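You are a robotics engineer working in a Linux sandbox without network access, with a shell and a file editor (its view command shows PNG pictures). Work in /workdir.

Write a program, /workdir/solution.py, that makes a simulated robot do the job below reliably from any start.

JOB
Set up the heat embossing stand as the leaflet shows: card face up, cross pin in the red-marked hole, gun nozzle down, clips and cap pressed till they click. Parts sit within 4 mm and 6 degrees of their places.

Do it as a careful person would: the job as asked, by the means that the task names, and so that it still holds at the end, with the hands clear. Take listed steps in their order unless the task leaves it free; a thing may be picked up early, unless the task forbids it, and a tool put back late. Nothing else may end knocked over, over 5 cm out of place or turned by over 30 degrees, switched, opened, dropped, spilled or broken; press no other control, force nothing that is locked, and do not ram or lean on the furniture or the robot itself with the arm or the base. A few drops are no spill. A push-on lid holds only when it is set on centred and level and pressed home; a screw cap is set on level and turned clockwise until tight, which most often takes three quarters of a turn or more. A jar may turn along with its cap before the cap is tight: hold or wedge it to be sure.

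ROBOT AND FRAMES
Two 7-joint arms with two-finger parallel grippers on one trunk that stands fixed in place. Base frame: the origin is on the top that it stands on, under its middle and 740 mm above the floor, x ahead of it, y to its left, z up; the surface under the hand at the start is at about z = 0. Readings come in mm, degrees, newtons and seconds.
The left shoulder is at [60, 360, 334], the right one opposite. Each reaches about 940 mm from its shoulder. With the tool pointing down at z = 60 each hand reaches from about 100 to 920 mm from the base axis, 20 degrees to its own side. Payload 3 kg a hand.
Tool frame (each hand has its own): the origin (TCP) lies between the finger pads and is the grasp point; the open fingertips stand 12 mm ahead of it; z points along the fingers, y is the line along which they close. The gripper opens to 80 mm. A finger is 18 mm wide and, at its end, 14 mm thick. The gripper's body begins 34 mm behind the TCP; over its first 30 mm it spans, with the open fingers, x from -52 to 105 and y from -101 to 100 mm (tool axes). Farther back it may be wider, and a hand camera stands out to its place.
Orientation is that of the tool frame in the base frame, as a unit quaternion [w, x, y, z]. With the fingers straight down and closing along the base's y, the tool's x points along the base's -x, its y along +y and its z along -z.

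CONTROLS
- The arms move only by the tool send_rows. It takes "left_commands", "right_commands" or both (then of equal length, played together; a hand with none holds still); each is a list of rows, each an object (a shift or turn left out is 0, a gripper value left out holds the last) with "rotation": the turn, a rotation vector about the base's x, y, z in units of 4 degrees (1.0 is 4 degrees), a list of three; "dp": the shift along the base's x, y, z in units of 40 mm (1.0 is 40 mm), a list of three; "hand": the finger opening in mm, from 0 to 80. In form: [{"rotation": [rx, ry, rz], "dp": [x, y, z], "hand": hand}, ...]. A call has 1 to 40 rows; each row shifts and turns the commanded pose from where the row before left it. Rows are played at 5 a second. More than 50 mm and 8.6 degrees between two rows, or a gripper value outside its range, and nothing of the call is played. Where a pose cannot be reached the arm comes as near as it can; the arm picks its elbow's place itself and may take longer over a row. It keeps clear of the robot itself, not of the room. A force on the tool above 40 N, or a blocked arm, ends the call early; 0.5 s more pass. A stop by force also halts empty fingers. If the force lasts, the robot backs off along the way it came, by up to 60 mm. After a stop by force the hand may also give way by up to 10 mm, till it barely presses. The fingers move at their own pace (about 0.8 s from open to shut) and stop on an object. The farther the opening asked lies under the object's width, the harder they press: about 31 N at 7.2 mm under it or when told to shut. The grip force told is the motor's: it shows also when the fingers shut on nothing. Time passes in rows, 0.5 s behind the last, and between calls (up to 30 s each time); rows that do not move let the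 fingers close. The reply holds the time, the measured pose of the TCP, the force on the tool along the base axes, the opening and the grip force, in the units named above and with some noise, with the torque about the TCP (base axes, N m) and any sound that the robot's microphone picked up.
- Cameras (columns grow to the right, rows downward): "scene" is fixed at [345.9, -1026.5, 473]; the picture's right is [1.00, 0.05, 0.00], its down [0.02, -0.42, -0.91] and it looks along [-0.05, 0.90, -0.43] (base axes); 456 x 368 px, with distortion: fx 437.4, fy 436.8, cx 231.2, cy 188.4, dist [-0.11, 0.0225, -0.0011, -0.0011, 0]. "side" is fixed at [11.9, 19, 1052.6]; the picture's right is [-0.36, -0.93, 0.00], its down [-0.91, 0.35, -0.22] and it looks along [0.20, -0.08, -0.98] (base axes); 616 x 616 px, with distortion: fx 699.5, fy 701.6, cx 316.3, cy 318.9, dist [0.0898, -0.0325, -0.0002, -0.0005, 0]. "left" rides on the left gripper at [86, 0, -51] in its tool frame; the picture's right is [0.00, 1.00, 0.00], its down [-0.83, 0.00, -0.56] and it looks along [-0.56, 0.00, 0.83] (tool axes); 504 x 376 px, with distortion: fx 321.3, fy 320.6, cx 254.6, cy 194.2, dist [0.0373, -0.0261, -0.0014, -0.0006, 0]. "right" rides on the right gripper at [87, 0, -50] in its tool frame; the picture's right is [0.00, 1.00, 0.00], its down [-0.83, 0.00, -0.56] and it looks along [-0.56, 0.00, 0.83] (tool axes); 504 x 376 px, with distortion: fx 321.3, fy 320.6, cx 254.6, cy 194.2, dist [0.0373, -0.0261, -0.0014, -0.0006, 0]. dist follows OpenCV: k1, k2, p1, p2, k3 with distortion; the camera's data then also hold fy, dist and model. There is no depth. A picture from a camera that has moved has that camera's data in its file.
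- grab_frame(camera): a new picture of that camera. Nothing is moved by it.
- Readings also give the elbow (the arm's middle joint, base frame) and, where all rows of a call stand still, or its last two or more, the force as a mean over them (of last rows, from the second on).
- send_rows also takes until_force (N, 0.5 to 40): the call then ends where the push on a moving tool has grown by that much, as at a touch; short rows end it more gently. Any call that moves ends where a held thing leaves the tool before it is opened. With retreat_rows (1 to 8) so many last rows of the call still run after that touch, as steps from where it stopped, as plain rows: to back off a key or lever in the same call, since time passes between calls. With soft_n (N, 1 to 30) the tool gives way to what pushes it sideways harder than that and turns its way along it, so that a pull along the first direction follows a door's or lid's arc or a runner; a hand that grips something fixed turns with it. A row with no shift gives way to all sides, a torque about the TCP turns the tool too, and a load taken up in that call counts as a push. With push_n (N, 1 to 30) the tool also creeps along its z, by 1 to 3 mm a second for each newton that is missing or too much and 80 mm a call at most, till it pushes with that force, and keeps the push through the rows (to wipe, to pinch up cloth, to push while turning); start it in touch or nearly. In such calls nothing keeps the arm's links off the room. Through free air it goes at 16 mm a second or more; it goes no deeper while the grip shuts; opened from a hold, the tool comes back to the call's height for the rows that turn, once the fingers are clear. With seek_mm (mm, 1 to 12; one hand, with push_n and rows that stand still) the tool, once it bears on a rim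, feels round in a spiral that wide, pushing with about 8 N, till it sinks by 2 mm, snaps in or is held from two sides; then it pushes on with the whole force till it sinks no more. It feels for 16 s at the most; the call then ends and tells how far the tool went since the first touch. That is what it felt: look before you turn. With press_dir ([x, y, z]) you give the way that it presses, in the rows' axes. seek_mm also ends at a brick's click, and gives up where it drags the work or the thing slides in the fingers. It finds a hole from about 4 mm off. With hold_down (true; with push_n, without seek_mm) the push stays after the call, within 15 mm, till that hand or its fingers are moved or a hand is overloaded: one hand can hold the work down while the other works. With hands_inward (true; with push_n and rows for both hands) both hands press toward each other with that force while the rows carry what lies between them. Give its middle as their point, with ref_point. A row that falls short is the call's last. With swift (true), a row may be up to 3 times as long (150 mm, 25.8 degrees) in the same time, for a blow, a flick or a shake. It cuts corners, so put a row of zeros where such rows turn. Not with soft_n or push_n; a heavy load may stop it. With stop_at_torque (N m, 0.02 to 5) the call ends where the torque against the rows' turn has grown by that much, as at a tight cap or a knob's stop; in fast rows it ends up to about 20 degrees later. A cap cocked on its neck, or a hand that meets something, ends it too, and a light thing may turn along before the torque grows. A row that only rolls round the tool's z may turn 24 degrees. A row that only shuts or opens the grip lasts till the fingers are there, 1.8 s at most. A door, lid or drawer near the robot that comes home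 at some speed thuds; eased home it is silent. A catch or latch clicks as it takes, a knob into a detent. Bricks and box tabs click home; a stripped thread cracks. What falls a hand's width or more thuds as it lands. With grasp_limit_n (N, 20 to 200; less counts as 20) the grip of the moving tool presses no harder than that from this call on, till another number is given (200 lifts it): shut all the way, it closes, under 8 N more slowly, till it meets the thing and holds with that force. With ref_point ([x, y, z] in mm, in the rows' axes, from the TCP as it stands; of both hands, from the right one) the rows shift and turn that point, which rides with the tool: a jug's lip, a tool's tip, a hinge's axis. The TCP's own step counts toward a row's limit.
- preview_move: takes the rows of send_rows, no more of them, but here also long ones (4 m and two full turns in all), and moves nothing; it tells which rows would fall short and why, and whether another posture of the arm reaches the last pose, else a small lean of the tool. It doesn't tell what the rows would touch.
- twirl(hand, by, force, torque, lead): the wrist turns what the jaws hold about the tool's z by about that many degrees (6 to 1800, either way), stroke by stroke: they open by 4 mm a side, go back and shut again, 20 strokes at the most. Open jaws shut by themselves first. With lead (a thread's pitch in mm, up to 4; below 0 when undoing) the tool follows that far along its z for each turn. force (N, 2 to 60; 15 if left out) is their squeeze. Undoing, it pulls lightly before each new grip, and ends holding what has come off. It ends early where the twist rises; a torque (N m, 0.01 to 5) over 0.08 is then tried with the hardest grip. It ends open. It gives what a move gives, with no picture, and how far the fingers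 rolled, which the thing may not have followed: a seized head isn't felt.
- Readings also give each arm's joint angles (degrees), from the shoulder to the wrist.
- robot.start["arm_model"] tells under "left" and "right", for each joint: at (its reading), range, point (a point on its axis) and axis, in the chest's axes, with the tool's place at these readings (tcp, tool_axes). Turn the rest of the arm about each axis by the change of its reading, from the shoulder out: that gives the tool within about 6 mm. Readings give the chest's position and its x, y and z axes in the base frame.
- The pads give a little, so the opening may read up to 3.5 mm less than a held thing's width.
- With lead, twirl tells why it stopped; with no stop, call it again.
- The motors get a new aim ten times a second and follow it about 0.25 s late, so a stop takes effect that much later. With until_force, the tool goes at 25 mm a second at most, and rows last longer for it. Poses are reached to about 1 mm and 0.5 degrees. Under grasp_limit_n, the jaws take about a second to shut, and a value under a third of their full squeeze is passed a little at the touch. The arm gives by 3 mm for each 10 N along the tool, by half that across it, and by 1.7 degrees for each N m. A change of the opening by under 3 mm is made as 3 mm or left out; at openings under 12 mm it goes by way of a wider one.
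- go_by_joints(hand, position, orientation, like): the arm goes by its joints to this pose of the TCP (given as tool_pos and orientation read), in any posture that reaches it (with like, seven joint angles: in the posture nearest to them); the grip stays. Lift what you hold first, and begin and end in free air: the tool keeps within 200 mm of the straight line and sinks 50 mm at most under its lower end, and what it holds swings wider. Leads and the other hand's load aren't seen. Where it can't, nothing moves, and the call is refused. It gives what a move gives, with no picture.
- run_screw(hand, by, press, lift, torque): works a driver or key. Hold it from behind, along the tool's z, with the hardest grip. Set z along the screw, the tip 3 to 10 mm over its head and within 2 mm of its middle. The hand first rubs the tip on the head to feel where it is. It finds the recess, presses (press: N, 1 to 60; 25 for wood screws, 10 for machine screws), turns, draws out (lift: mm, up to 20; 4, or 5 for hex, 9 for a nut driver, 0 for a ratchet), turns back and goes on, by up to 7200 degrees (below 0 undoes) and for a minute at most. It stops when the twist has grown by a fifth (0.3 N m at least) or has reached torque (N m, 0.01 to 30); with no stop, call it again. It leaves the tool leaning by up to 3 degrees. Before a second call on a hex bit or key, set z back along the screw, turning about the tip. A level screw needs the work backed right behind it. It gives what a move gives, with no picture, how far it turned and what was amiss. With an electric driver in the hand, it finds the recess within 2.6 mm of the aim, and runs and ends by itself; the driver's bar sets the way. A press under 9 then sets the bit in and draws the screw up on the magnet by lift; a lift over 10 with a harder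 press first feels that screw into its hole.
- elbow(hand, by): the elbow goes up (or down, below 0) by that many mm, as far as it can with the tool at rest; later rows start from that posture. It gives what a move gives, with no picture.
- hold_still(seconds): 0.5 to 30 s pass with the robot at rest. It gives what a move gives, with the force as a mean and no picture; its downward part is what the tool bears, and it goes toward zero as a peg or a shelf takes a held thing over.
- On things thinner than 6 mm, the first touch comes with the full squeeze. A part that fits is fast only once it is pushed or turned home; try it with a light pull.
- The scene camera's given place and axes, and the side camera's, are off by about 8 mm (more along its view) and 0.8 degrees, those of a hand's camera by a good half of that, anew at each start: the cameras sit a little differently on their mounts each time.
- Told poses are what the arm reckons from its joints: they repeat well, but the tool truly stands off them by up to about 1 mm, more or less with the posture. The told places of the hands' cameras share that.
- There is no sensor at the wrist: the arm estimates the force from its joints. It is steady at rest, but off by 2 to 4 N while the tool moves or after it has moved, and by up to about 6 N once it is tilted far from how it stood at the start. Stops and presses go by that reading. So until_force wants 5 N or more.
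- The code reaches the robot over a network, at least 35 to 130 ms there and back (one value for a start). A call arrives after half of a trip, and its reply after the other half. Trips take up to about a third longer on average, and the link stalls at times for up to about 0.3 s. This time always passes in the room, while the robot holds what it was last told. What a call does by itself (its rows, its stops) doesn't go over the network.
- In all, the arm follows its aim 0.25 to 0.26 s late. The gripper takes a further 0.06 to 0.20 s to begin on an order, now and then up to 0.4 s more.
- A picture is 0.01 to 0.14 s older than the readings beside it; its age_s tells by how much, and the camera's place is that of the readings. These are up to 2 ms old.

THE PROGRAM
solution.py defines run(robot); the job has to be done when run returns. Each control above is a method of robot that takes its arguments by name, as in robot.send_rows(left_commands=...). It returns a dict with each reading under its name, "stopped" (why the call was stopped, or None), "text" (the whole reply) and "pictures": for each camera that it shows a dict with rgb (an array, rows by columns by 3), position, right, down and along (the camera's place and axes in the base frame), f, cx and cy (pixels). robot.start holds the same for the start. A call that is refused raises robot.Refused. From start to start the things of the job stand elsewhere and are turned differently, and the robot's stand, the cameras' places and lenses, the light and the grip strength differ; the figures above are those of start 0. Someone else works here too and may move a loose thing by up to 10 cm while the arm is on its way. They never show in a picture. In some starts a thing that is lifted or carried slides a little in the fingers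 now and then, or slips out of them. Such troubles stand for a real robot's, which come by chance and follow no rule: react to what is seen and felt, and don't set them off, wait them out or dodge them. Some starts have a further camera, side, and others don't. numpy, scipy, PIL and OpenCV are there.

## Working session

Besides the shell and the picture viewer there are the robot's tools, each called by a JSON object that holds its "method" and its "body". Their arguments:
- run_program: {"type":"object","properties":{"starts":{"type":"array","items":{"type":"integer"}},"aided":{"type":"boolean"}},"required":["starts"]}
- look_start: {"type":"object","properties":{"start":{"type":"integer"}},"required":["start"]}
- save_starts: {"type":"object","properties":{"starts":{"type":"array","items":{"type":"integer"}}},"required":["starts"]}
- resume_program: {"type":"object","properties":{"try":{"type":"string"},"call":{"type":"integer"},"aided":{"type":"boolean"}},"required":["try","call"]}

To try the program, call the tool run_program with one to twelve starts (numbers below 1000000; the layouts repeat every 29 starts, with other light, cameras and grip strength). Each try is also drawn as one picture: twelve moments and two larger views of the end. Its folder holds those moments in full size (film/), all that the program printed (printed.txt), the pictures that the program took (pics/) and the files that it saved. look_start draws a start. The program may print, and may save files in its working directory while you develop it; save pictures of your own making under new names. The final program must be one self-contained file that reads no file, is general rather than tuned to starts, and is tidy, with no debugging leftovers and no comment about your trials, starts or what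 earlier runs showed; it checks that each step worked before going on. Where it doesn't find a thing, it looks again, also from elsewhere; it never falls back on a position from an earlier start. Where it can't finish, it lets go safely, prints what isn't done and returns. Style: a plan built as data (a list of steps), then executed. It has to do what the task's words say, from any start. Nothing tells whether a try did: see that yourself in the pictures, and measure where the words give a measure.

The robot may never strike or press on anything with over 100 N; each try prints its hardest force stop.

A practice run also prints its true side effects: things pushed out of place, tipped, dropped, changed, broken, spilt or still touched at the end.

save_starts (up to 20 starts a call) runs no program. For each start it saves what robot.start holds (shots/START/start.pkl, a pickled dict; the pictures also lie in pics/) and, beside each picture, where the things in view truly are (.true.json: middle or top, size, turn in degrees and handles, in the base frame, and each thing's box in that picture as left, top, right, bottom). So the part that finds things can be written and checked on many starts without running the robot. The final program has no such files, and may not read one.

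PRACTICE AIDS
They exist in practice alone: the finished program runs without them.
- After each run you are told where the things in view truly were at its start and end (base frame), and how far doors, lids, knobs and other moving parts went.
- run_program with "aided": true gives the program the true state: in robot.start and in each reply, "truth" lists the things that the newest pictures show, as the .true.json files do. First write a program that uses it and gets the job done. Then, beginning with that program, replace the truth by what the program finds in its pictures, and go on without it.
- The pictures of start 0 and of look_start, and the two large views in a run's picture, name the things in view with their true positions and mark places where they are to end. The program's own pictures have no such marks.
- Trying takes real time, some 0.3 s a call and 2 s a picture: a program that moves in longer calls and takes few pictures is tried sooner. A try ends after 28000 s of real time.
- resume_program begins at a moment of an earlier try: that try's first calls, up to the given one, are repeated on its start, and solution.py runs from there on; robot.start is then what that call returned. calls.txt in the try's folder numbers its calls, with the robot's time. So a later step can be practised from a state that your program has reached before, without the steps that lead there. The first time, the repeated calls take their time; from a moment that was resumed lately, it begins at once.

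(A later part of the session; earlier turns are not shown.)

```bash
cd /workdir && cat src/g_planning.py src/i_plan.py
```

```text
# ---------------------------------------------------------------- planning grips and paths

STAND_OFF = 45
PLAY_TO_TAKE, PLAY_TO_LEAVE = 14, 8
HEADROOM = 14
MIDDLE = 370
REGRIP = 6


@dataclass(eq=False)
class Place:
    """Where a part goes: its pose on a host, and from how far it goes there along which of its own axes."""
    host: Part
    pose: np.ndarray
    travel: float = 15
    way: tuple = (0, 0, -1)
    clicks: bool = False
    slack: float = 1.8
    beyond: float = 2
    preload: float = 0
    stride: float = 1.5
    leeway: float = 3.2

    @property
    def goal(self):
        return self.host.body.pose @ self.pose if self.host else self.pose

    @property
    def direction(self):
        return self.goal[:3, :3] @ self.way

    def holds(self, part):
        """Whether the part, as last measured, sits here."""
        off, middle, spins = inverse(self.goal) @ part.body.pose, part.kind.shape.middle, part.kind.spins
        spin = np.degrees(np.arctan2(off[1, 0], off[0, 0]))
        return (distance(carry(off, middle), middle) < self.leeway and angle(off[:3, 2], Z) < 3.5 + self.leeway / 2
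                and np.abs((spin - np.array(spins) + 180) % 360 - 180).min() < 5.1)

    def on_way(self, part):
        """Whether the part is somewhere on the last straight stretch to this place."""
        off = carry(inverse(self.goal) @ part.body.pose, part.kind.shape.middle) - part.kind.shape.middle
        return np.linalg.norm(np.cross(off, self.way)) < 8 and -self.travel < off @ self.way < 10


def resting_place(pose):
    return Place(None, pose, way=tuple(-pose[2, :3]))


@dataclass(eq=False)
class Leg:
    """One grip on a part: the arm, the tool's pose where it takes the part, and where it leaves it."""
    arm: Arm
    taking: np.ndarray
    leaving: np.ndarray
    grip: np.ndarray
    place: Place


def room(tools, points, needs, obstacles, enough=20):
    """For each tool pose, the room to spare round each point that rides on the tool, up to enough."""
    spots = carry(np.reshape(tools, (-1, 4, 4)), points).reshape(-1, 3)
    reach = enough + needs.max()
    gaps = np.full(len(spots), reach, float)
    for body in obstacles:
        close = body.close(spots, reach)
        if len(close):
            gaps[close] = np.minimum(gaps[close], body.gap(spots[close]))
    return gaps.reshape(-1, len(points)) - needs


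def crowding(tools, gap, obstacles, weight=1):
    """For each tool pose, a cost for the hand's nearness to obstacles: steep where tight, endless near a touch."""
    points, needs = hand_points(round(gap))
    costs = np.full(len(tools), np.inf)
    likely = np.flatnonzero(room(tools, points[::23], 0.3 * needs[::23], obstacles, 1).min(1) >= 0)
    for some in np.array_split(likely, len(likely) // 100 + 1):
        spare = room(tools[some], points, needs, obstacles, 8)
        costs[some] = (weight * strain(spare[:, needs > 2].min(1).clip(0), 8, -1)
                       + 8 * np.sqrt(strain((-spare / needs).max(1), 0, 0.7)))
    return costs


def stances(scene, part, pose, play, lead, loyalty=0):
    """For each arm and grip, the best tool pose at the part in this pose, and its cost.

    The hand must have room there, on its way off along the fingers, and where it is led in from.
    Loyalty is the rebate for a pose that the hand already stands before.
    """
    kind = part.kind
    spins = np.array([turn(spin * Z) for spin in kind.spins])
    tools = pose @ spins @ np.array([grip for grip, _ in kind.grips])[:, None]
    costs = np.array([awkwardness(arm.side, tools) for arm in scene.arms])
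    for cost, arm in zip(costs, scene.arms):
        for other, extra in [(backed(arm.pose, -STAND_OFF), -loyalty)] + [(bad, 3) for bad in arm.shunned]:
            cost += extra * np.exp(-np.square((tools - other) / [0.5, 0.5, 0.5, 60]).sum((-1, -2)))
    body = Body(kind.shape, pose)
    for moved, weight, more in ((tools, 1, [body]), (backed(tools, STAND_OFF / 2), 0, [body]),
                                (backed(tools, STAND_OFF), 0, [body]), (shift(lead) @ tools, 0.3, [])):
        usable = np.isfinite(costs).any(0)
        costs[:, usable] += crowding(moved[usable], kind.width + play, scene.obstacles(part) + more, weight)
    best = np.argmin(costs, 2)
    return costs.min(2), tools[np.arange(len(tools)), best]


def free_places(scene, part):
    """Ways to set a part down on the two emptiest spots of the board."""
    low, high = BOARD.bounds
    spots = carry(scene.board.pose, patch(np.arange(low[0] + 50, high[0] - 40, 15),
                                          np.arange(low[1] + 50, high[1] - 40, 15), [high[2]]))
    things = [body for body in scene.obstacles(part) if body not in (TABLE, scene.board)]
    space = np.min([body.gap(spots + 8 * Z) for body in things], 0).clip(0, 130)
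    space += 0.25 * np.minimum(spots[:, 0], 330) - 0.05 * np.abs(spots[:, 1])
    places = []
    for _ in range(2):
        spot = spots[np.argmax(space)]
        space[distance(spots, spot) < 150] = -np.inf
        for lean in part.kind.leans:
            for yaw in range(0, 360, 360 if lean == 0 and len(part.kind.spins) > 2 else 45):
                pose = shift(spot) @ turn(yaw * Z) @ turn(lean * Y) @ shift(-part.kind.shape.middle)
                body = set_on([scene.board], Body(part.kind.shape, pose))
                if min(thing.gap(body.points).min() for thing in things) > 10:
                    places.append(resting_place(body.pose))
    return places


def best_leg(scene, part, place, loyalty=0):
    """The next grip that brings a part toward its place, by way of a free spot if need be; None if there is none."""
    def leaving(place):
        return stances(scene, part, place.goal, PLAY_TO_LEAVE, -place.travel * place.direction)

    def joint(a, b):
        return a[0] + b[0] + [cost for _, cost in part.kind.grips]

    start, end = stances(scene, part, part.body.pose, PLAY_TO_TAKE, 20 * Z, loyalty), leaving(place)
    options = [(joint(start, end), end, place)]
    if options[0][0].min() > REGRIP + start[0].min():
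        spots = {spot: leaving(spot) for spot in free_places(scene, part)}
        last = {spot: joint(there, end).min() + REGRIP for spot, there in spots.items()}
        for spot, there in spots.items():
            rest = min([last[spot]] + [joint(there, spots[other]).min() + REGRIP + last[other] for other in spots])
            options.append((joint(start, there) + rest, there, spot))
    costs, there, place = min(options, key=lambda option: option[0].min())
    if np.isinf(costs.min()):
        return None
    index = np.unravel_index(np.argmin(costs), costs.shape)
    return Leg(scene.arms[index[0]], start[1][index], there[1][index], part.kind.grips[index[1]][0], place)


def upright(tool):
    return turn(swing(tool[:3, 2], -Z), tool[:3, 3]) @ tool


def through(poses, length=45):
    return [pose for a, b in zip(poses, poses[1:]) for pose in line(a, b, length)]


def crossing(side, start, end, pull, erect):
    """Poses from start to end, pulled toward the middle of the worktop and with the hand erect if asked."""
    poses = sweep(side, start, end)
    if erect:
        poses = line(start, upright(start)) + sweep(side, upright(start), upright(end)) + line(upright(end), end)
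    shares = pull * np.sin(np.pi * np.arange(1, len(poses) + 1) / len(poses))
    return [shift(share * (MIDDLE - carry(pose, -110 * Z)[0]) * X) @ pose for share, pose in zip(shares, poses)]


def routes(scene, arm, start, end, gap, part=None, in_hand=None):
    """Paths up, across and down, each as low as the things on the way allow, the straighter ones first."""
    hand = points, needs = hand_points(round(gap))
    if part:
        load = carry(in_hand, part.kind.shape.skin[0])
        points, needs = np.vstack([points, load]), np.r_[needs, [3] * len(load)]
    obstacles, things = scene.obstacles(part), scene.things(part)
    direct = line(start, end, 8, 3)
    if len(direct) < 4 and room(direct, points, needs, obstacles).min() >= 0:
        yield line(start, end)
    least = min(0, room([start, end], *hand, obstacles).min()) - 1.5
    for erect, pull in itertools.product((False, True), (0, 0.5, 1)):
        for height in np.arange(min(start[2, 3], end[2, 3]), 500, 20):
            up, over = (shift(max(height - pose[2, 3], 0) * Z) @ pose for pose in (start, end))
            across = [up] + crossing(arm.side, up, over, pull, erect)
            if room(across, points, needs, things).min() < HEADROOM:
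                continue
            probes = through(across, 16)
            if (room(probes, points, needs, things).min() >= HEADROOM
                    and room(probes, points, needs, scene.walls).min() >= least):
                if room(line(start, up, 8) + line(over, end, 8), *hand, obstacles).min() >= least:
                    yield through([start] + across + [end])
                break


# ---------------------------------------------------------------- the job

TRIES = 8


@dataclass
class Step:
    text: str
    part: Part
    place: Place


def ring_colours(base, views):
    """The powder that belongs in each ring."""
    band = tube(37.5, 21.8, 21.8).outline(0, 4)[0]

    def share(ring, powder):
        points = carry(base.pose, band + [*ring, 0])
        return sum(paint_share(view, points, np.full(len(points), powder)) @ view.sees(points) for view in views)

    return max(itertools.permutations(POWDERS), key=lambda order: sum(map(share, RINGS, order)))


def hanging(hole):
    """The gun's pose on the base once its weight has taken up the play of column, holder and ring."""
    column = shift([*SOCKET, PLATE]) @ turn(-1.8 * Y, 15 * Z)
    holder = column @ shift((hole + 2.5) * Z) @ turn(-1.8 * Y, 16 * Z)
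    return holder @ shift([0.8 - HOLDER_REACH, 0, 15.8]) @ turn(-1.1 * Y) @ shift(-44 * Z)


def make_plan(scene, views):
    """The steps of the leaflet, in its order."""
    parts, base = scene.parts, scene.base
    column, holder = parts["column"], parts["holder"]
    if column.lost:
        raise Trouble("the column was not found")
    hole = max(HOLES, key=lambda height: red_band(column.body, column.views, height))
    return [
        Step("lay the tile in its seat", parts["tile"], Place(base, shift([*SEAT, PLATE]), 12)),
        Step("lay the card face up on the tile", parts["card"], Place(base, shift([*SEAT, PLATE + 8]), 12, slack=4.5)),
        *(Step(f"press the {name} on its stud", parts[name], Place(base, shift([*stud, 25]), 13, clicks=True, slack=5))
          for name, stud in zip(("first clip", "second clip"), STUDS)),
        *(Step(f"stand the {powder} pot in its ring", parts[powder + " pot"], Place(base, shift([*ring, PLATE]), 14))
          for powder, ring in zip(ring_colours(base.body, views), RINGS)),
        Step("stand the column in its socket", column, Place(base, shift([*SOCKET, PLATE]), 35)),
        Step("push the pin through the red-marked hole", parts["pin"],
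             Place(column, shift([0, -33, hole]) @ turn(-90 * X), 62, (0, 0, 1), beyond=0, stride=2)),
        Step("lower the holder down the column onto the pin", holder, Place(column, shift([0, 0, hole + 2.5]), 72)),
        Step("press the cap on the column", parts["cap"], Place(column, shift([0, 0, 150]), 14, clicks=True, slack=5)),
        Step("hang the gun nozzle down in the holder's ring", parts["gun"],
             Place(base, hanging(hole), 52, slack=5, beyond=1, preload=3, leeway=7))]


def perform(scene, step):
    """Work on a step till a picture shows the part in its place and, where it should, it has clicked."""
    part, place = step.part, step.place
    for _ in range(TRIES):
        try:
            if part.lost:
                relocate(scene, part)
            if not place.holds(part):
                move(scene, part, place)
            elif place.clicks and not part.clicked:
                press_home(scene, part, place)
            if place.holds(part) and (part.clicked or not place.clicks):
                part.place = place
        except Trouble as trouble:
            print(f"Trying again, as {trouble}.")
        if part.place:
            if part.kind.play:
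                scene.take_up_play(part, part.views)
            return
    raise Trouble(f"the {part.name} could not be brought to its place")


def execute(scene, plan):
    """Do the steps in their order, look the result over, and redo what has come undone."""
    for _ in range(3):
        for step in plan:
            if not step.part.place:
                perform(scene, step)
        inspect(scene)
        if all(step.part.place for step in plan):
            return
    raise Trouble("parts keep leaving their places")


def run(robot):
    scene, plan = Scene(robot), []
    try:
        plan = make_plan(scene, survey(scene))
        execute(scene, plan)
        print("The stand is set up.")
    except Trouble as trouble:
        print(f"Stopping, as {trouble}.")
        print("Not done:", "; ".join(step.text for step in plan if not step.part.place) or "everything")
    for arm in scene.arms:
        try:
            park(scene, arm)
        except Trouble as trouble:
            print(f"Not parked, as {trouble}.")
```

```bash
cd /workdir && cat src/h_skills.py; cat dbg.py build.py res.py
```

```text
# ---------------------------------------------------------------- getting about and looking

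OVERVIEW = {"left": [(400, 290, 20), (400, 60, 20), (240, 100, 34), (260, 300, 34)],
            "right": [(400, -400, 20), (400, -170, 20), (240, -70, 34), (260, -270, 34)]}


def go(scene, arm, pose, opening=None):
    """Bring a hand and its load to a pose by the first route that the arm can follow."""
    load = (arm.load, arm.load.in_hand) if arm.load else ()
    for path in routes(scene, arm, arm.pose, pose, max(arm.gap, opening or 0), *load):
        if arm.reaches(path):
            arm.follow(path, opening)
            return arm.raise_elbow()
    raise Trouble(f"the {arm.name} hand has no free path")


def park(scene, arm):
    if not near(arm.pose, arm.parking, 30, 20):
        go(scene, arm, arm.parking)


def make_way(scene, arm):
    for other in scene.arms:
        if other is not arm:
            park(scene, other)


def travel(scene, arm, pose, opening=None):
    """Go to a pose with the other arm out of the way."""
    make_way(scene, arm)
    go(scene, arm, pose, opening)


def look_from(scene, arm, pose):
    travel(scene, arm, pose, 80)
    return arm.look()


def overview(scene):
    """Pictures of the whole worktop from above."""
    return [look_from(scene, arm, arm.aimed([x, y, 400], 0, tilt, 0))
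            for arm in scene.arms for x, y, tilt in OVERVIEW[arm.name]]


def look_round(scene, point, length=260, count=2):
    """Pictures of a point from well different sides."""
    ways = list(itertools.product(range(0, 360, 30), (5, 20, 35)))
    tools = np.array([[arm.aimed(point, heading, tilt, length) for heading, tilt in ways] for arm in scene.arms])
    costs = np.array([awkwardness(arm.side, poses) + 0.5 * near(arm.pose, arm.parking, 30, 20)
                      + np.where(room(poses, *hand_points(80), scene.obstacles()).min(1) > 18, 0, np.inf)
                      for arm, poses in zip(scene.arms, tools)])
    rays = (tools @ CAMERA)[..., :3, 2]
    views = []
    while len(views) < count and np.isfinite(costs.min()):
        index = np.unravel_index(np.argmin(costs), costs.shape)
        costs[index] = np.inf
        with suppress(Trouble):
            views.append(look_from(scene, scene.arms[index[0]], tools[index]))
            costs += 3 * np.exp(-np.square(angle(rays, rays[index]) / 25))
    return views


def survey(scene):
    """Calibrate the hand cameras and find everything."""
    views = overview(scene)
    for arm in scene.arms:
        find_fingers(finger_view([view for view in views if view.mount is arm.mount]))
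    middle = likely_places(BASE, 0, np.arange(0, 360, 4), views, count=1)[0].middle
    for arm in scene.arms[::-1]:
        views += [look_from(scene, arm, arm.aimed(middle, heading * arm.side, tilt, 330))
                  for heading, tilt in ((-50, 10), (50, 20))]
    scene.find_stand(views)
    for part in scene.parts.values():
        scene.find_at_start(part, views)
    for part in scene.parts.values():
        if part.lost:
            with suppress(Trouble):
                relocate(scene, part)
    return views


def inspect(scene):
    """Look the stand over from three sides; a part that has left its place counts as loose again."""
    views = look_round(scene, scene.base.body.middle + 50 * Z, 340, 3)
    scene.track(views)
    for part in [part for part in scene.parts.values() if part.place]:
        if not (scene.confirm(part, views) and part.place.holds(part)):
            with suppress(Trouble):
                look_closer(scene, part)
            if part.lost or not part.place.holds(part):
                print(f"The {part.name} has left its place.")
                part.place = None


def relocate(scene, part):
    """Look for a part round the point where it was last, then everywhere."""
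    part.lost = True
    if part.body:
        spot = part.body.middle
        views = look_round(scene, spot, 340, 3)
        scene.track(views)
        scene.find(part, views, scene.floors, (spot[:2] - 160, np.minimum(spot[:2] + 160, scene.region[1])))
    if part.lost:
        scene.find(part, overview(scene), scene.floors, scene.region)
    if part.lost:
        raise Trouble(f"the {part.name} was not found")


# ---------------------------------------------------------------- taking and placing

NUDGES = np.array([(0, 0), (0, 0), (0, 1), (0, -1), (1, 0), (-1, 0), (0, 2), (0, -2), (1, 1), (-1, -1), (1, -1), (-1, 1)])


def opening_for(part):
    return min(80, part.kind.width + 30)


def feasible(scene, part, leg):
    """Whether the arm can go through with a leg; the end that it cannot reach is shunned from now on."""
    arm, before = leg.arm, backed(leg.taking, STAND_OFF)
    hover = shift(-leg.place.travel * leg.place.direction) @ leg.leaving
    make_way(scene, arm)
    path = []
    for ways, ends in ((routes(scene, arm, arm.pose, before, opening_for(part)), [leg.taking]),
                       (routes(scene, arm, leg.taking, hover, part.kind.width, part, inverse(leg.grip)),
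                        [leg.leaving, backed(leg.leaving, STAND_OFF)])):
        path = next(filter(arm.reaches, (path + way + through([way[-1], *ends]) for way in ways)), None)
        if not path:
            arm.shunned.append(ends[0])
            return False
    return True


def make_room(scene, part, place):
    """Move aside the nearest loose part that keeps the hands from this one."""
    gaps = {other: other.body.gap(part.body.points).min() for other in scene.parts.values()
            if not (other.lost or other.place or other is part)}
    for other in sorted(gaps, key=gaps.get):
        if gaps[other] < 120 and best_leg(scene.without(other), part, place):
            for spot in free_places(scene, other):
                leg = best_leg(scene, other, spot)
                if leg and leg.place is spot:
                    print(f"Moving the {other.name} aside to get at the {part.name}.")
                    return move(scene, other, spot)
    raise Trouble(f"no grip on the {part.name} leaves the hand enough room")


def approach(scene, part, place):
    """Plan a leg and look at the part from just before the grip, till plan and picture agree."""
    looked, looks, doubted = None, 0, []
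    for _ in range(24):
        leg = best_leg(scene, part, place, 0.7 * looks)
        if not leg:
            make_room(scene, part, place)
            looked = None
            continue
        arm, before = leg.arm, backed(leg.taking, STAND_OFF)
        if not feasible(scene, part, leg):
            continue
        if looked is arm and near(arm.pose, before, 12, 12):
            return leg
        travel(scene, arm, before, opening_for(part))
        looked, looks, view = arm, looks + 1, arm.look()
        if not scene.refine(part, view):
            part.lost = True
            raise Trouble(f"the {part.name} is not where it was")
        for other in scene.missing(view):
            if other not in doubted + [part]:
                print(f"The {other.name} seems to have been moved.")
                looked, doubted = None, doubted + [other]
                relocate(scene, other)
    raise Trouble(f"no arm reaches the {part.name} and its place")


def take(scene, part, leg):
    """Grip a part; at a thin one the fingertips dig on till they are below it or touch what it lies on."""
    arm, kind = leg.arm, part.kind
    opening, aim = min(80, kind.width + PLAY_TO_TAKE), backed(leg.taking, -kind.dig)
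    arm.follow(line(arm.pose, backed(leg.taking, STAND_OFF)) * 2, opening)
    for rest, step in ((5, 5), (0, 2), (0, 2)):
        if not near(arm.pose, aim, 0.7, 0.7):
            arm.feel(backed(aim, rest), step)
    if not near(arm.pose, leg.taking, 2 + kind.dig, 2):
        raise Trouble(f"the hand touched something on its way to the {part.name}")
    arm.shut(kind.squeeze)
    for _ in range(3):
        if kind.dig and arm.gap > kind.width + 0.4:
            arm.open(opening)
            arm.send(arm.rows([backed(arm.pose, 0.9)]) + [{}])
            arm.shut(kind.squeeze)
    if not kind.width - 4 < arm.gap < kind.width + 2.5:
        raise Trouble(f"the fingers shut to {arm.gap:.0f} mm, which does not fit the {part.name}")
    held = inverse(arm.pose) @ leg.taking
    centred = shift(-held[1, 3] * Y) @ turn(swing(held[:3, 1], Y), held[:3, 3]) @ held
    arm.load, part.in_hand, part.views = part, centred @ inverse(leg.grip), []
    part.place, part.clicked = None, False


def feel_home(arm, home, place):
    """Go on toward the tool's pose at the place while there is headway; tell how far short it ends."""
    direction, before = place.direction, np.inf
    across = unit(np.cross(direction, [0.9, 0.1, 0.1]))
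    for _ in range(10):
        left = (home[:3, 3] - arm.pose[:3, 3]) @ direction
        arm.feel(shift((left + place.beyond) * direction) @ arm.pose, force=7 if np.isinf(before) else 10)
        short = (home[:3, 3] - arm.pose[:3, 3]) @ direction
        if short < place.slack or short > before - 1:
            break
        before = short
        arm.wiggle(np.c_[across, np.cross(direction, across), direction])
    return short


def put(scene, part, leg):
    """Bring the part to its place and feel it home, with small nudges while it is held up short."""
    arm, place, clicks = leg.arm, leg.place, leg.arm.clicks
    spin = inverse(place.goal) @ leg.leaving @ inverse(leg.grip)
    tip = np.ptp(part.kind.shape.bounds, axis=0) / 2 * place.way

    def tool_at(depth, nudge=(0, 0)):
        return shift(depth * place.direction) @ place.goal @ shift([*nudge, 0]) @ spin @ inverse(part.in_hand)

    def draw_back():
        depth = (arm.pose[:3, 3] - tool_at(0)[:3, 3]) @ place.direction
        arm.follow(line(arm.pose, shift(-(depth + place.travel) * place.direction) @ arm.pose, 8))

    scene.follow_load(arm)
    if place.on_way(part):
        draw_back()
    travel(scene, arm, tool_at(-place.travel))
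    for nudge in NUDGES * place.stride:
        view = arm.look()
        scene.measure_load(arm, view)
        if place.host:
            scene.track([view])
        if not near(tool_at(0), leg.leaving, 40, 30):
            raise Trouble(f"the {part.name} has slid too far in the fingers")
        arm.settle(tool_at(-place.travel, nudge), carry(part.in_hand, part.kind.shape.middle + tip))
        short = feel_home(arm, tool_at(0, nudge), place)
        if short < place.slack:
            break
        draw_back()
    else:
        raise Trouble(f"the {part.name} is held up {short:.0f} mm short of its place")
    if place.preload:
        arm.send(arm.rows(line(arm.pose, tool_at(place.preload, nudge), 1.5)) + [{}])
    if place.clicks and arm.clicks == clicks:
        arm.press(place.direction)
    part.clicked = arm.clicks > clicks
    let_go(scene, arm)


def let_go(scene, arm):
    """Open the fingers a little and draw them off."""
    if arm.load:
        scene.follow_load(arm)
    arm.open(arm.gap + PLAY_TO_LEAVE + 1)
    arm.follow(line(arm.pose, backed(arm.pose, STAND_OFF), 10))


def put_back(scene, part, leg):
    """Return a part to where it was taken from; failing that, lower it till it touches something."""
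    arm = leg.arm
    try:
        put(scene, part, replace(leg, leaving=leg.taking, place=resting_place(leg.taking @ inverse(leg.grip))))
    except Trouble:
        if arm.load:
            arm.feel(shift(-arm.pose[2, 3] * Z) @ arm.pose)
        let_go(scene, arm)


def move(scene, part, place):
    """Carry a part one leg toward its place and look where it has come to rest."""
    leg = approach(scene, part, place)
    try:
        take(scene, part, leg)
        put(scene, part, leg)
    except Trouble:
        leg.arm.shunned += [leg.taking, leg.leaving]
        if leg.arm.load:
            put_back(scene, part, leg)
        else:
            let_go(scene, leg.arm)
        raise
    check(scene, part, leg.place, leg.arm.look())


def check(scene, part, place, view):
    """Measure a part that has been set down; if it does not show in its place, look from other sides too."""
    scene.track([view])
    if not (scene.confirm(part, [view]) and (place.holds(part) or not place.host)):
        look_closer(scene, part)


def look_closer(scene, part):
    """Measure a part together with the stand from close by; search for it if it does not show there."""
    views = look_round(scene, part.body.middle, 240 + part.kind.shape.radius / 2)
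    scene.track(views)
    if not scene.confirm(part, views):
        relocate(scene, part)


def press_home(scene, part, place):
    """Press on top of a part with the shut fingers."""
    top = part.kind.shape.bounds[1][2] + FINGERTIP
    tools = np.array([part.body.pose @ shift(top * Z) @ turn(heading * Z) @ DOWN for heading in ROUND])
    costs = np.array([awkwardness(arm.side, tools) for arm in scene.arms]) + crowding(tools, 0, scene.obstacles(part))
    if np.isinf(costs.min()):
        raise Trouble(f"there is no room to press the {part.name}")
    index = np.unravel_index(np.argmin(costs), costs.shape)
    arm, tool = scene.arms[index[0]], tools[index[1]]
    travel(scene, arm, backed(tool, STAND_OFF))
    arm.shut()
    arm.feel(backed(tool, -4), 3)
    clicks = arm.clicks
    for step in (1.0, 2.5, 4.0):
        if arm.clicks == clicks:
            arm.press(place.direction, step)
    part.clicked = arm.clicks > clicks
    arm.follow(line(arm.pose, backed(tool, STAND_OFF), 10), 50)
    check(scene, part, place, arm.look())


# ======== DEBUG
PROFILE = False
import time as _time, traceback as _tb
np.set_printoptions(precision=1, suppress=True, linewidth=200)
_T = {'truth': [], 't': 0, 'n': 0, 'seen': set()}
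_NAMES = {'tile': 'white tile', 'card': 'powdered card', 'column': 'square column', 'pin': 'cross pin', 'holder': 'holder arm', 'cap': 'column cap',
          'gun': 'heat gun', 'first clip': 'red clip', 'second clip': 'red clip', 'base': 'stand base'}
def _err(part):
    if part.lost: return 'lost'
    key = _NAMES.get(part.name, part.name.replace(' pot', ' powder pot'))
    c = [t for t in _T['truth'] if key in t['name']]
    if not c: return f'at{part.body.middle} lean {angle(part.body.pose[:3,2],Z):.1f}'
    t = min(c, key=lambda t: distance(part.body.middle, t['centre']))
    return f"e{part.body.middle - t['centre']} lean {angle(part.body.pose[:3,2],-Z if part.name=='pin' else Z):.1f}/{t['tilt']}" + (f" yaw {np.degrees(np.arctan2(part.body.pose[1,0],part.body.pose[0,0])):.1f}/{t['yaw']:.0f}" if len(getattr(part.kind,'spins',()))<3 else '')
def _log(*a): open('log.txt', 'a').write(' '.join(f"[{_T['n']} {_T['t']:.0f}] {' '.join(map(str, a))}".split()).replace('[ ', '[') + '\n')
_print = print
def print(*a): _log('PRINT', *a); _print(*a)
class _Robot:
    def __init__(s, r): s.r = r; s.start = r.start; s.Refused = r.Refused; _T['truth'] = r.start.get('truth', [])
    def __getattr__(s, k):
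        def call(**kw):
            _T['n'] += 1
            rep = getattr(s.r, k)(**kw)
            if k == 'grab_frame': new = rep.get('truth', []); _T['truth'] = new + [t for t in _T['truth'] if not any(n['name'] == t['name'] for n in new)]
            _T['t'] = rep.get('t', _T['t']); old = _T.get('rep'); _T['rep'] = rep if 'left_elbow' in rep else old
            if 'left_elbow' in rep: _T['elbow'] = np.maximum(_T.get('elbow', -999), [rep['left_elbow'][1], -rep['right_elbow'][1], -min(rep['left_elbow'][2], rep['right_elbow'][2])])
            if k == 'elbow': h = kw['hand']; _log('    elbow', h, np.round(old[h + '_elbow']), '->', np.round(rep[h + '_elbow']), np.round(rep[h + '_joint angles']), 'tool moved', round(distance(np.array(old[h + '_tool_pos']), rep[h + '_tool_pos']), 1))
            for key in rep:
                if key not in s.start and key not in ('truth',):
                    if 'hand out of reach' in key and k == 'elbow' or key.startswith(('stops so far', 'taken', 'stopped in')) or 'allow a turn' in key or 'mean force' in key: continue
                    if 'force on the tool' not in key and (k != 'preview_move' or 'short' in key): _log('   ', k, key, '=', str(rep[key])[:150], *([rep['left_contact_force'][2], rep['right_contact_force'][2]] if key == 'heard' else []))
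            if rep.get('stopped') and 'as much as was asked' not in rep['stopped']: _log('    STOPPED', rep['stopped'][:160])
            return rep
        return call
def _wrap(owner, name, after):
    f = owner[name] if isinstance(owner, dict) else getattr(owner, name)
    def g(*a, **k):
        t0 = _time.process_time(); r = f(*a, **k); _T['cpu'] = _time.process_time() - t0; after(r, *a, **k); return r
    owner.__setitem__(name, g) if isinstance(owner, dict) else setattr(owner, name, g)
def _tool(p): return f"{p[:3,3].round()} tilt {angle(p[:3,2],-Z):.0f} cam {np.degrees(np.arctan2(p[1,0],p[0,0])):.0f}"
def _leg(r, scene, part, place, *a):
    r and _log('leg', part.name, r.arm.name, _tool(r.taking), '->', _tool(r.leaving), 'STAGE' if r.place is not place else '', f"{_T['cpu']:.1f}s")
_wrap(globals(), 'best_leg', _leg)
_wrap(Scene, 'refine', lambda r, s, p, v: _log('  refine', '' if r else 'NO', p.name, _err(p), f"{agreement(p.body,[v],s.others(p)):.2f}", len(p.views)))
_wrap(Scene, 'track', lambda r, s, v: _log('  track', *[f"{p.name} {_err(p)} {agreement(p.body,v,s.others(p)):.2f} |" for p in (s.base, *[q for q in s.parts.values() if q.place and q.kind.play])]))
_wrap(Scene, 'confirm', lambda r, s, p, v: _log('  confirm', 'ok' if r else 'NO', p.name, _err(p), f"{agreement(p.body,v,s.others(p)):.2f}"))
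_wrap(Scene, 'measure_load', lambda r, s, arm, v: _log('  load', arm.load.name, _err(arm.load), f"{agreement(arm.load.body,[v],s.others(arm.load)):.2f}"))
_REC = []; _VIEWS = []
def _rec(tag, s, p, v):
    _REC.append(dict(tag=tag, n=_T['n'], name=p.name, view=v.index, mount=v.mount.pose, tool=v.tool, gap=v.gap,
                     poses={q.name: q.body.pose for q in (s.base, *s.parts.values()) if not q.lost}, truth=_T['truth']))
def _look(v, arm): v.index = len(_VIEWS); _VIEWS.append(dict(tool=v.tool, gap=v.gap, mount=v.mount))
_wrap(Arm, 'look', _look)
_wrap(Scene, 'refine', lambda r, s, p, v: _rec('refine', s, p, v))
_wrap(Scene, 'track', lambda r, s, v: v and _rec('track', s, s.base, v[-1]))
_wrap(Scene, 'confirm', lambda r, s, p, v: v and _rec('confirm', s, p, v[-1]))
_wrap(Scene, 'measure_load', lambda r, s, arm, v: _rec('load', s, arm.load, v))
_wrap(Scene, 'find', lambda r, s, p, *a: _log('  find', p.name, _err(p)))
def _feel(r, arm, pose, *a, **k):
    rep = _T['rep']; r and _log('  feel', 'touch' if r else 'free', arm.pose[:3,3] - pose[:3,3], 'F', rep[arm.name + '_contact_force'], 'gap', arm.gap)
_wrap(Arm, 'feel', _feel)
_wrap(globals(), 'feel_home', lambda r, *a: _log(f'  short {r:.1f}'))
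_wrap(Arm, 'wiggle', lambda r, arm, *a: _log('  wiggle', arm.pose[:3,3], _T['rep'][arm.name + '_contact_force']))
_wrap(Arm, 'shut', lambda r, arm, *a: _log('  shut', arm.gap, np.round(_T['rep'][arm.name + '_joint angles']), np.round(posture(arm.side, arm.pose)) - [0,0,0,45]))
_wrap(Arm, 'settle', lambda r, arm, pose, *a: _log('  settle', arm.pose[:3,3] - pose[:3,3], np.round(_T['rep'][arm.name + '_joint angles']), np.round(posture(arm.side, arm.pose)) - [0,0,0,45]))
_make_plan = make_plan
def make_plan(scene, views):
    import pickle
    plan = _make_plan(scene, views)
    return [s for s in plan if not ONLY or any(k in s.part.name for k in ONLY)]
_run = run
def run(robot):
    import cProfile, resource; pr = cProfile.Profile(_time.process_time) if PROFILE else None
    try: pr.runcall(_run, _Robot(robot)) if pr else _run(_Robot(robot))
    except Exception as e: _log('EXC', repr(e) if isinstance(e, Trouble) else _tb.format_exc()[-700:])
    import pickle; pickle.dump(dict(rec=_REC, views=[{**v, 'mount': v['mount'].pose} for v in _VIEWS]), open('rec.pkl', 'wb'))
    pr and pr.dump_stats('prof.out')
    _log('cpu', round(_time.process_time()), 'MB', resource.getrusage(0).ru_maxrss // 1000, 'elbow', _T['elbow'].round())
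_inspect = inspect
def inspect(scene): _log('inspect'); _inspect(scene)
import sys,glob
s=''.join(open(f).read() for f in sorted(glob.glob('/workdir/src/*.py')))
if 'final' not in sys.argv: s+=open('/workdir/dbg.py').read()+f'ONLY = {sys.argv[1:]}\n'
compile(s,'s','exec'); open('/workdir/solution.py','w').write(s); print(len(s.split('\n')),'lines')
import sys,glob,re
"res.py run: short report"
for d in sorted(glob.glob(f'runs/{sys.argv[1]}_start*'),key=lambda d:int(d.split('start')[1])):
    try: L=open(d+'/log.txt').read().split('\n')
    except Exception: print(d,'no log'); continue
    print('==',d, 'legs',sum('shut' in l and 'PRINT' not in l for l in L),'wiggles',sum('wiggle' in l for l in L),'previews short',sum('preview_move' in l for l in L), 'stage',sum('STAGE' in l for l in L), L[-2])
    last=None; n=0
    for l in L:
        if re.search('PRINT|EXC|STOPPED|out of reach',l):
            k=l.split('] ',1)[-1]
            if k!=last and n<int(sys.argv[2] if len(sys.argv)>2 else 9): print('  ',l[:170]); n+=1
            last=k
```

```bash
cd /workdir && ls runs/037_start18; grep -v preview_move runs/037_start18/log.txt | cut -c1-190 | head -90
```

```text
calls.txt
film
film.png
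log.txt
pics
printed.txt
rec.pkl
solution.py
[54 56] find gun e[-1.1 -1. -0. ] lean 90.0/90
[54 56] find holder e[-1.3 -0.9 -0. ] lean 0.0/0 yaw -0.0/-90
[54 56] find card e[-0.2 -0.8 -1.2] lean 0.0/0 yaw -0.1/-90
[54 56] find tile e[-0.9 -0.9 -0. ] lean 0.0/0 yaw 68.5/-22
[54 56] find pin e[-0.3 -1.4 -0. ] lean 90.0/91
[54 56] find first clip e[-0.9 -0.3 -0. ] lean 0.0/0
[54 56] find second clip e[-0.6 -0.6 -0. ] lean 0.0/0
[54 56] find gold pot e[-0.6 -1. -0.2] lean 0.0/0
[54 56] find copper pot e[-0.6 -0.9 -0.2] lean 0.0/0
[54 56] find silver pot e[-0.6 -0.9 -0.2] lean 0.0/0
[54 56] find cap e[0.1 0.1 0.9] lean 30.0/33
[54 56] leg tile left [503. 279. 23.] tilt 0 cam 159 -> [401. -66. 36.] tilt 0 cam 90 1.9s
[60 91] refine tile e[-1.1 -1.3 -0. ] lean 0.0/0 yaw 68.5/-22 0.73 13
[60 91] leg tile left [503. 279. 23.] tilt 0 cam 158 -> [401. -66. 36.] tilt 0 cam 90 1.9s
[67 100] shut 55.4 [11. 24. -1. 144. 1. 12. -12.] [376. 0. 13. -11.]
[71 106] load tile e[-0.5 -1.5 -0.9] lean 0.3/0 yaw 179.6/-90 0.39
[71 106] track base e[-0.5 -1.5 -1.3] lean 0.0/0 yaw 0.1/-90 0.24 |
[72 107] settle [-0.4 0.2 -0.2] [36. 30. 14. 126. -16. 25. -27.] [464. 0. 25. -38.]
[73 109] feel touch [-0.3 -0.2 2.5] F [0.2, -1.4, -0.8] gap 55.4
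[73 109] short 0.5
[77 114] track base e[-0.8 -1.5 -0.8] lean 0.0/0 yaw 0.1/-90 0.69 |
[77 114] confirm ok tile e[-0.9 -1.7 -0.6] lean 0.2/0 yaw -179.8/-90 0.92
[77 114] leg card right [380. 204. 30.] tilt 0 cam -90 -> [401. -67. 44.] tilt 0 cam -90 0.3s
[85 124] refine card e[0.7 -0.5 -1.3] lean 0.0/0 yaw -0.1/-90 0.86 13
[85 124] leg card right [381. 204. 30.] tilt 0 cam -90 -> [401. -67. 44.] tilt 0 cam -90 0.3s
[91 132] shut 53.1 [45. 45. 17. 102. -20. 36. -17.] [569. 0. 35. -30.]
[95 137] load card e[-0.4 0.5 -1. ] lean 0.2/0 yaw -0.3/-90 0.84
[95 137] track base e[0. -0.2 -1.4] lean 0.0/0 yaw -0.3/-90 0.53 |
[97 139] STOPPED stopped in row 2 (right hand): the held thing left the tool; the commanded pose is now the measured one
[99 142] PRINT Trying again, as the card has left the fingers.
[114 163] elbow right [-25. -317. 647.] -> [-8. -334. 652.] [16. -23. 32. 150. 19. 55. 34.] tool moved 0.5
[116 164] track base e[0. -1.2 -1. ] lean 0.0/0 yaw -0.1/-90 0.62 |
[116 164] find card e[-15.9 50.5 -9. ] lean 0.0/0 yaw 90.1/-90
[116 164] leg card left [364. -15. 37.] tilt 12 cam -180 -> [402. -43. 45.] tilt 12 cam 90 0.3s
[124 175] refine card e[-14.1 50.4 -9. ] lean 0.0/0 yaw 90.3/-90 0.45 4
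[124 175] leg card left [356. -15. 36.] tilt 0 cam -180 -> [402. -33. 44.] tilt 0 cam 90 0.3s
[130 179] refine card e[-16.3 50.4 -9. ] lean 0.0/0 yaw 90.3/-90 0.37 5
[130 179] leg card left [364. -15. 37.] tilt 0 cam -180 -> [402. -43. 45.] tilt 0 cam 90 0.3s
[134 184] feel touch [0.9 0.4 4. ] F [0.3, -0.5, 0.5] gap 68.0
[135 186] feel touch [0.5 0.5 8.8] F [0.1, -0.5, 0.2] gap 68.0
[136 187] feel touch [0.6 -0.1 9.1] F [-0.3, -0.8, 0.4] gap 68.0
[138 190] PRINT Trying again, as the hand touched something on its way to the card.
[138 190] leg card right [354. -15. 36.] tilt 24 cam 0 -> [402. -33. 44.] tilt 24 cam -90 0.3s
[146 201] refine card e[-21.6 51.2 -9. ] lean 0.0/0 yaw 90.1/-90 0.42 1
[146 201] leg card right [348. -14. 36.] tilt 24 cam 0 -> [402. -33. 44.] tilt 24 cam -90 0.3s
[153 212] shut 0.0 [27. 24. 20. 141. -95. 25. -45.] [340. 37. 3. -97.]
[155 216] PRINT Trying again, as the fingers shut to 0 mm, which does not fit the card.
[155 216] leg card left [348. -14. 36.] tilt 24 cam -180 -> [402. -33. 44.] tilt 24 cam 90 0.3s
[163 227] refine NO card e[-21.6 51.2 -9. ] lean 0.0/0 yaw 90.1/-90 0.15 1
[163 227] PRINT Trying again, as the card is not where it was.
[179 252] track base e[-0. -1.6 -0.3] lean 0.0/0 yaw -0.0/-90 0.64 |
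[179 252] find card e[-12.9 51.6 -5. ] lean 7.7/0 yaw 90.1/-90
[179 252] leg card left [379. -12. 42.] tilt 25 cam 177 -> [402. -56. 47.] tilt 24 cam 90 0.4s
[185 263] refine card e[-9.9 51.6 -8.3] lean 0.0/0 yaw 90.0/-90 0.58 4
[185 263] leg card left [361. -13. 39.] tilt 24 cam -180 -> [402. -35. 47.] tilt 24 cam 90 0.3s
[191 266] refine card e[-12.2 52.2 10. ] lean 29.6/0 yaw 83.3/-90 0.45 1
[191 266] leg card right [357. -6. 48.] tilt 28 cam -7 -> [402. -34. 44.] tilt 12 cam -90 0.3s
[199 278] refine card e[-11.5 52.2 -8.3] lean 0.0/0 yaw 90.2/-90 0.46 2
[199 278] leg card right [360. -13. 39.] tilt 24 cam 0 -> [402. -35. 47.] tilt 24 cam -90 0.3s
[205 283] refine NO card e[-11.5 52.2 -8.3] lean 0.0/0 yaw 90.2/-90 0.06 2
[205 283] PRINT Trying again, as the card is not where it was.
[221 307] track base e[0.5 -0.3 -0.5] lean 0.0/0 yaw -0.0/-90 0.61 |
[221 307] find card e[-13.5 51.9 -8.5] lean 0.0/0 yaw 90.5/-90
[221 307] leg card left [358. -13. 39.] tilt 24 cam -180 -> [403. -33. 47.] tilt 24 cam 90 0.3s
[229 321] refine card e[-13.7 49.9 -6.7] lean 0.0/0 yaw 90.4/-90 0.42 1
[229 321] leg card left [357. -15. 39.] tilt 24 cam -180 -> [403. -33. 46.] tilt 24 cam 90 0.3s
[236 332] shut 0.0 [45. 28. 3. 128. 24. 44. 28.] [460. 19. 44. 35.]
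[238 336] PRINT Trying again, as the fingers shut to 0 mm, which does not fit the card.
[238 336] leg card right [357. -15. 39.] tilt 24 cam 0 -> [403. -33. 46.] tilt 24 cam -90 0.3s
[246 347] refine NO card e[-13.7 49.9 -6.7] lean 0.0/0 yaw 90.4/-90 0.20 1
[246 347] PRINT Trying again, as the card is not where it was.
[262 372] track base e[0.6 -0.3 -0.7] lean 0.0/0 yaw -0.1/-90 0.60 |
[262 372] find card e[-7.7 52. -8.7] lean 0.0/0 yaw 90.5/-90
[262 372] leg card right [363. -13. 38.] tilt 24 cam 0 -> [403. -33. 46.] tilt 24 cam -90 0.3s
[268 379] refine card e[0.1 51.2 -8.7] lean 0.0/0 yaw 89.8/-90 0.53 1
[268 379] PRINT Trying again, as no grip on the card leaves the hand enough room.
[268 379] PRINT Stopping, as the card could not be brought to its place.
[268 379] PRINT Not done: lay the card face up on the tile; press the first clip on its stud; press the second clip on its stud; stand the gold pot in its ring; stand the copper pot in its r
[270 387] cpu 79 MB 225 elbow [420. 378. -501.]
```

```bash
cd /workdir && cat mk.py pl.py mc.py ov.py dev.py
```

```text
from dev import *
"scenes from the survey pictures of run 009, for offline planning"
class Rob:
    def __init__(s,n): s.start=pickle.load(open(f'shots/{n}/start.pkl','rb'))
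for s in map(int,sys.argv[2:]):
    V,T=survey(f'{sys.argv[1]}_start{s}'); A=V['left']+V['right']
    for h in V: find_fingers(finger_view(V[h]))
    sc=Scene(Rob(s)); sc.find_stand(A); o=''
    for p in sc.parts.values():
        sc.find_at_start(p,A)
        if p.lost: o+=' LOST '+p.name; continue
        k={'first clip':'clip','second clip':'clip','column':'square'}.get(p.name,p.name.split()[0])
        t=min([x for x in T if k in x['name'] and 'yaw' in x],key=lambda x:distance(p.body.middle,x['centre'])); e=p.body.middle-t['centre']
        if abs(e).max()>2.5 or p.name=='card': o+=f" {p.name}{e.round(1)} {agreement(p.body,[v for v in A if v.project(p.body.middle)[1]],sc.others(p)):.2f}"
    d=dict(poses={p.name:p.body.pose for p in (sc.base,*sc.parts.values()) if not p.lost},board=sc.board.pose,fixtures=[(b.shape.prisms,b.pose) for b in sc.fixtures[2:]],leaflet=sc.walls[-1].pose)
    pickle.dump(d,open(f'scenes/{s}.pkl','wb')); print(s,o,flush=True)
from dev import *
"offline planning on saved scenes"
class Rob:
    def __init__(s,n): s.start=pickle.load(open(f'shots/{n}/start.pkl','rb'))
main.ring_colours=lambda *a:POWDERS; main.red_band=lambda b,v,h:h==87
def scene_at(s):
    d=pickle.load(open(f'scenes/{s}.pkl','rb')); sc=Scene(Rob(s))
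    for k,p in d['poses'].items(): q=sc.base if k=='base' else sc.parts[k]; q.body=Body(shape_of(k),p); q.lost=False
    sc.board=Body(BOARD,d['board']); sc.fixtures+=[sc.board]+[Body(Shape(a),b) for a,b in d['fixtures']]; sc.walls.append(Body(LEAFLET,d['leaflet'])); sc.base_height=sc.base.body.pose[2,3]
    for a in sc.arms: a.pose=a.parking
    return sc,make_plan(sc,[])
def tl(p): return f"{p[:3,3].round()} tilt {angle(p[:3,2],-Z):.0f} cam {np.degrees(np.arctan2(p[1,0],p[0,0])):.0f}"
def legs(sc,st):
    "number of legs needed, 0 if none"
    for n in range(1,5):
        l=best_leg(sc,st.part,st.place)
        if not l: return 0
        st.part.body=Body(st.part.kind.shape,l.leaving@inverse(l.grip))
        if l.place is st.place: return n
    return -1
def done(st): st.part.body=Body(st.part.kind.shape,st.place.goal); st.part.place=st.place
if __name__=='__main__':
  for s in map(int,sys.argv[1:]):
    sc,plan=scene_at(s); o=''; t=time.time()
    for st in plan:
        n=legs(sc,st); done(st)
        if n!=1: o+=f' {st.part.name}:{n}'
    print(s,o,f'{time.time()-t:.0f}s',flush=True)
from pl import *
"Monte Carlo of moved and dropped parts"
rng=np.random.default_rng(int(sys.argv[1]))
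for s in map(int,sys.argv[2:]):
    sc,plan=scene_at(s)
    for st in plan:
        p=st.part; b0=p.body
        for mode in ('moved','drop','drop'):
            for _ in range(50):
                lean=rng.choice(p.kind.leans) if mode=='drop' else min(p.kind.leans,key=lambda l:abs(l-angle(b0.pose[:3,2],Z)))
                if p.name=='column': lean=90
                c=b0.middle+turn(rng.uniform(0,360)*Z)[:3,0]*rng.uniform(30,100) if mode=='moved' else b0.middle+rng.uniform(0,1)*(st.place.goal[:3,3]-b0.middle)+rng.normal(0,15,3)
                b=set_on(sc.floors,Body(b0.shape,shift(c)@turn(rng.uniform(0,360)*Z)@turn(lean*Y)@shift(-b0.shape.middle)))
                if min(o.gap(b.points).min() for o in sc.obstacles(p) if o not in (TABLE,sc.board))>-0.01 and abs(b.points[:,2].min()-floor_height(sc.floors,b.middle[None])[0])<1: break
            else: continue
            p.body=b; n=legs(sc,st); how=''
            if n<1:
                p.body=b; near_={o.name:o.body.gap(b.points).min() for o in (sc.base,*sc.parts.values()) if o is not p}
                how=' '.join(f'{k}{"*" if k!="base" and sc.parts[k].place else ""}:{v:.0f}' for k,v in near_.items() if v<60)
                for o in sc.parts.values():
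                    if o is not p and not o.place and near_[o.name]<120 and best_leg(sc.without(o),p,st.place): how='ROOM by '+o.name; break
                pickle.dump(b.pose,open(f'/tmp/mc_{s}_{p.name[:3]}.pkl','wb'))
            print(s,p.name.replace(' ','_'),mode,lean,n,(b.middle).round(),(b.middle-sc.base.body.middle)[:2].round(),how,flush=True)
        p.body=b0; done(st)
from dev import *
"ov.py run cols size n[:name+name]... overlay of the records at call numbers"
rec,view=records(sys.argv[1]); show=[]
for a in sys.argv[4:]:
    n,*names=a.split(':'); rs=[r for r in rec if r['n']==int(n)]; r=rs[-1]; B=r['bodies']; names=names or [x['name'] for x in rs]
    v=view(r['view']); im=cv2.resize((255*(v.image[:,:,::-1]/255.)**.7).astype(np.uint8),None,fx=float(sys.argv[3]),fy=float(sys.argv[3]),interpolation=cv2.INTER_CUBIC); S=float(sys.argv[3])
    for k,c in zip(names,[(0,255,0),(0,255,255),(255,0,255),(255,255,0)]):
        k=[x for x in B if k in x][0]
        for q in v.project(v.edges(B[k],[b for j,b in B.items() if j!=k])[0])[0]: cv2.circle(im,tuple(((q+.5)*S*4-2).astype(int)),4,c,-1,cv2.LINE_AA,2)
    cv2.putText(im,a,(5,15),0,.5,(255,255,255)); show.append(im)
mont(show,int(sys.argv[2]),'v/s.png')
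import sys,glob,json,pickle,os,time,types
import numpy as np, cv2
from mont import mont
def source(): return ''.join(open(f).read() for f in sorted(glob.glob('/workdir/src/*.py')))
open('/workdir/main.py','w').write(source())
from main import *
import main
CAMT=frame(np.array([[0,1,0],[-0.826,0,-0.564],[-0.564,0,0.826]]).T,[86.5,0,-50.5])
def loadpic(f):
    j=json.load(open(f[:-4]+'.json')); j['rgb']=cv2.imread(f)[:,:,::-1].copy(); return j
def survey(run):
    s=int(run.split('start')[1]); st=pickle.load(open(f'shots/{s}/start.pkl','rb')); out={}
    for h in SIDES:
        q=st[h+'_orientation']; tool=frame(Rotation.from_quat(q[1:]+q[:1]).as_matrix(),st[h+'_tool_pos']); m=Mount()
        out[h]=[]
        for f in sorted(glob.glob(f'runs/{run}/pics/*_{h}.png'),key=lambda f:int(os.path.basename(f).split('_')[0]))[1:]:
            j=loadpic(f); out[h].append(View(j,st[h+'_finger_gap'],m))
    f=glob.glob(f'runs/{run}/**/truth.json',recursive=True)
    if f: return out,json.load(open(f[0]))
    T={}
    for f in glob.glob(f'shots/{s%29 if s>39 else s}/pics/*.true.json'):
        j=json.load(open(f)); j=j if isinstance(j,list) else [v for v in j.values() if isinstance(v,list)][0]
        for t in j:
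            if 'centre' in t: T[t['name'],tuple(t['centre'])]=t
    return {h:out[h][:6] for h in out},list(T.values())
def draw(view,bodies,others=(),size=450,extra=None,pad=15):
    P=[view.edges(b,others)[0] for b in bodies]+([extra] if extra is not None else []); P=np.vstack(P)
    if len(P)<3: return None
    uv=view.project(P)[0]; H,W=view.image.shape[:2]
    lo=np.maximum(uv.min(0)-pad,0).astype(int); hi=np.minimum(uv.max(0)+pad,[W,H]).astype(int); S=size/max(hi-lo)
    im=(255*(view.image[lo[1]:hi[1],lo[0]:hi[0],::-1]/255.)**.7).astype(np.uint8); im=cv2.resize(im,None,fx=S,fy=S,interpolation=cv2.INTER_CUBIC)
    for q in uv: cv2.circle(im,tuple(((q-lo+.5)*S*4-2).astype(int)),4,(0,255,0),-1,cv2.LINE_AA,2)
    return im
np.set_printoptions(precision=2,suppress=True,linewidth=200)
def calibrated(run):
    V,T=survey(run); b=[x for x in T if x['name']=='stand base'][0]['centre']
    for h in V: find_fingers(finger_view(V[h]))
    allv=V['left']+V['right']; return V,allv,T,calibrate(Body(BASE,shift([b[0],b[1],9])),allv)
def dims(make,par,cases,reach=(3,2,2),spread=(3,3,3,.01,.01,3)):
    "make(par)->Shape; cases: list of (pose,views,others). fits par"
    from scipy.optimize import least_squares
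    par=dict(par); keys=list(par); cases=[list(c) for c in cases]
    for pix in reach:
        sh=make(par); A=[];B=[]; res=[]
        alt=[make({**par,k:par[k]+1e-3}) for k in keys]
        for a in alt: a.step=sh.step
        H=np.eye(len(keys))*1e-2; gsum=np.zeros(len(keys))
        for c in cases:
            body=fit(Body(sh,c[0]),c[1],spread,c[2],pix); c[0]=body.pose; rows=[];O=[];W=[]
            for v in c[1]:
                e=carry(inverse(body.pose),v.eye); P0,T0,out=sh.contour(e); P=carry(body.pose,P0); ok=v.sees(P,body,c[2])
                if ok.sum()<2: continue
                alts=[a.contour(e)[0] for a in alt]
                if any(len(x)!=len(P0) for x in alts): continue
                uv,n,g=v.trace(P[ok],T0[ok]@body.pose[:3,:3].T); o,cl=v.search(uv,n,pix)
                J=np.array([dot((x-P0)[ok]@body.pose[:3,:3].T,g)/1e-3 for x in alts]).T
                rows.append(np.c_[J,levers(P[ok],g,body.middle)]);O.append(o);W.append(cl/(1+(o/.5)**2))
            if not rows: continue
            R=np.vstack(rows);O=np.concatenate(O);W=np.concatenate(W); n=len(keys); res.append(O[W>.1])
            M=R.T*W@R+np.diag([0]*n+list(4/np.array(spread)**2)); g=R.T*W@O; K=M[:n,n:]@np.linalg.inv(M[n:,n:])
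            H+=M[:n,:n]-K@M[n:,:n]; gsum+=g[:n]-K@g[n:]
        st=np.linalg.solve(H,gsum)*1.3; par={k:par[k]+d for k,d in zip(keys,st)}
    sd=np.sqrt(np.diag(np.linalg.inv(H)))*.5
    print('med %.2f'%np.median(abs(np.concatenate(res))),' '.join(f'{k}={par[k]:.2f}±{s:.2f}' for k,s in zip(keys,sd)))
    return par,cases

def shape_of(n): return BASE if n=='base' else KINDS['clip' if 'clip' in n else n].shape
def records(run):
    R=pickle.load(open(glob.glob(f'runs/{run}/**/rec.pkl',recursive=True)[0],'rb'))
    files=sorted([f for f in glob.glob(f'runs/{run}/pics/*.png') if not os.path.basename(f).startswith('000_')],key=lambda f:int(os.path.basename(f).split('_')[0]))
    def view(i): d=R['views'][i]; return View(loadpic(files[i]),d['gap'],Mount(d['mount']))
    for r in R['rec']: r['bodies']={k:Body(shape_of(k),p) for k,p in r['poses'].items()}
    return R['rec'],view
```

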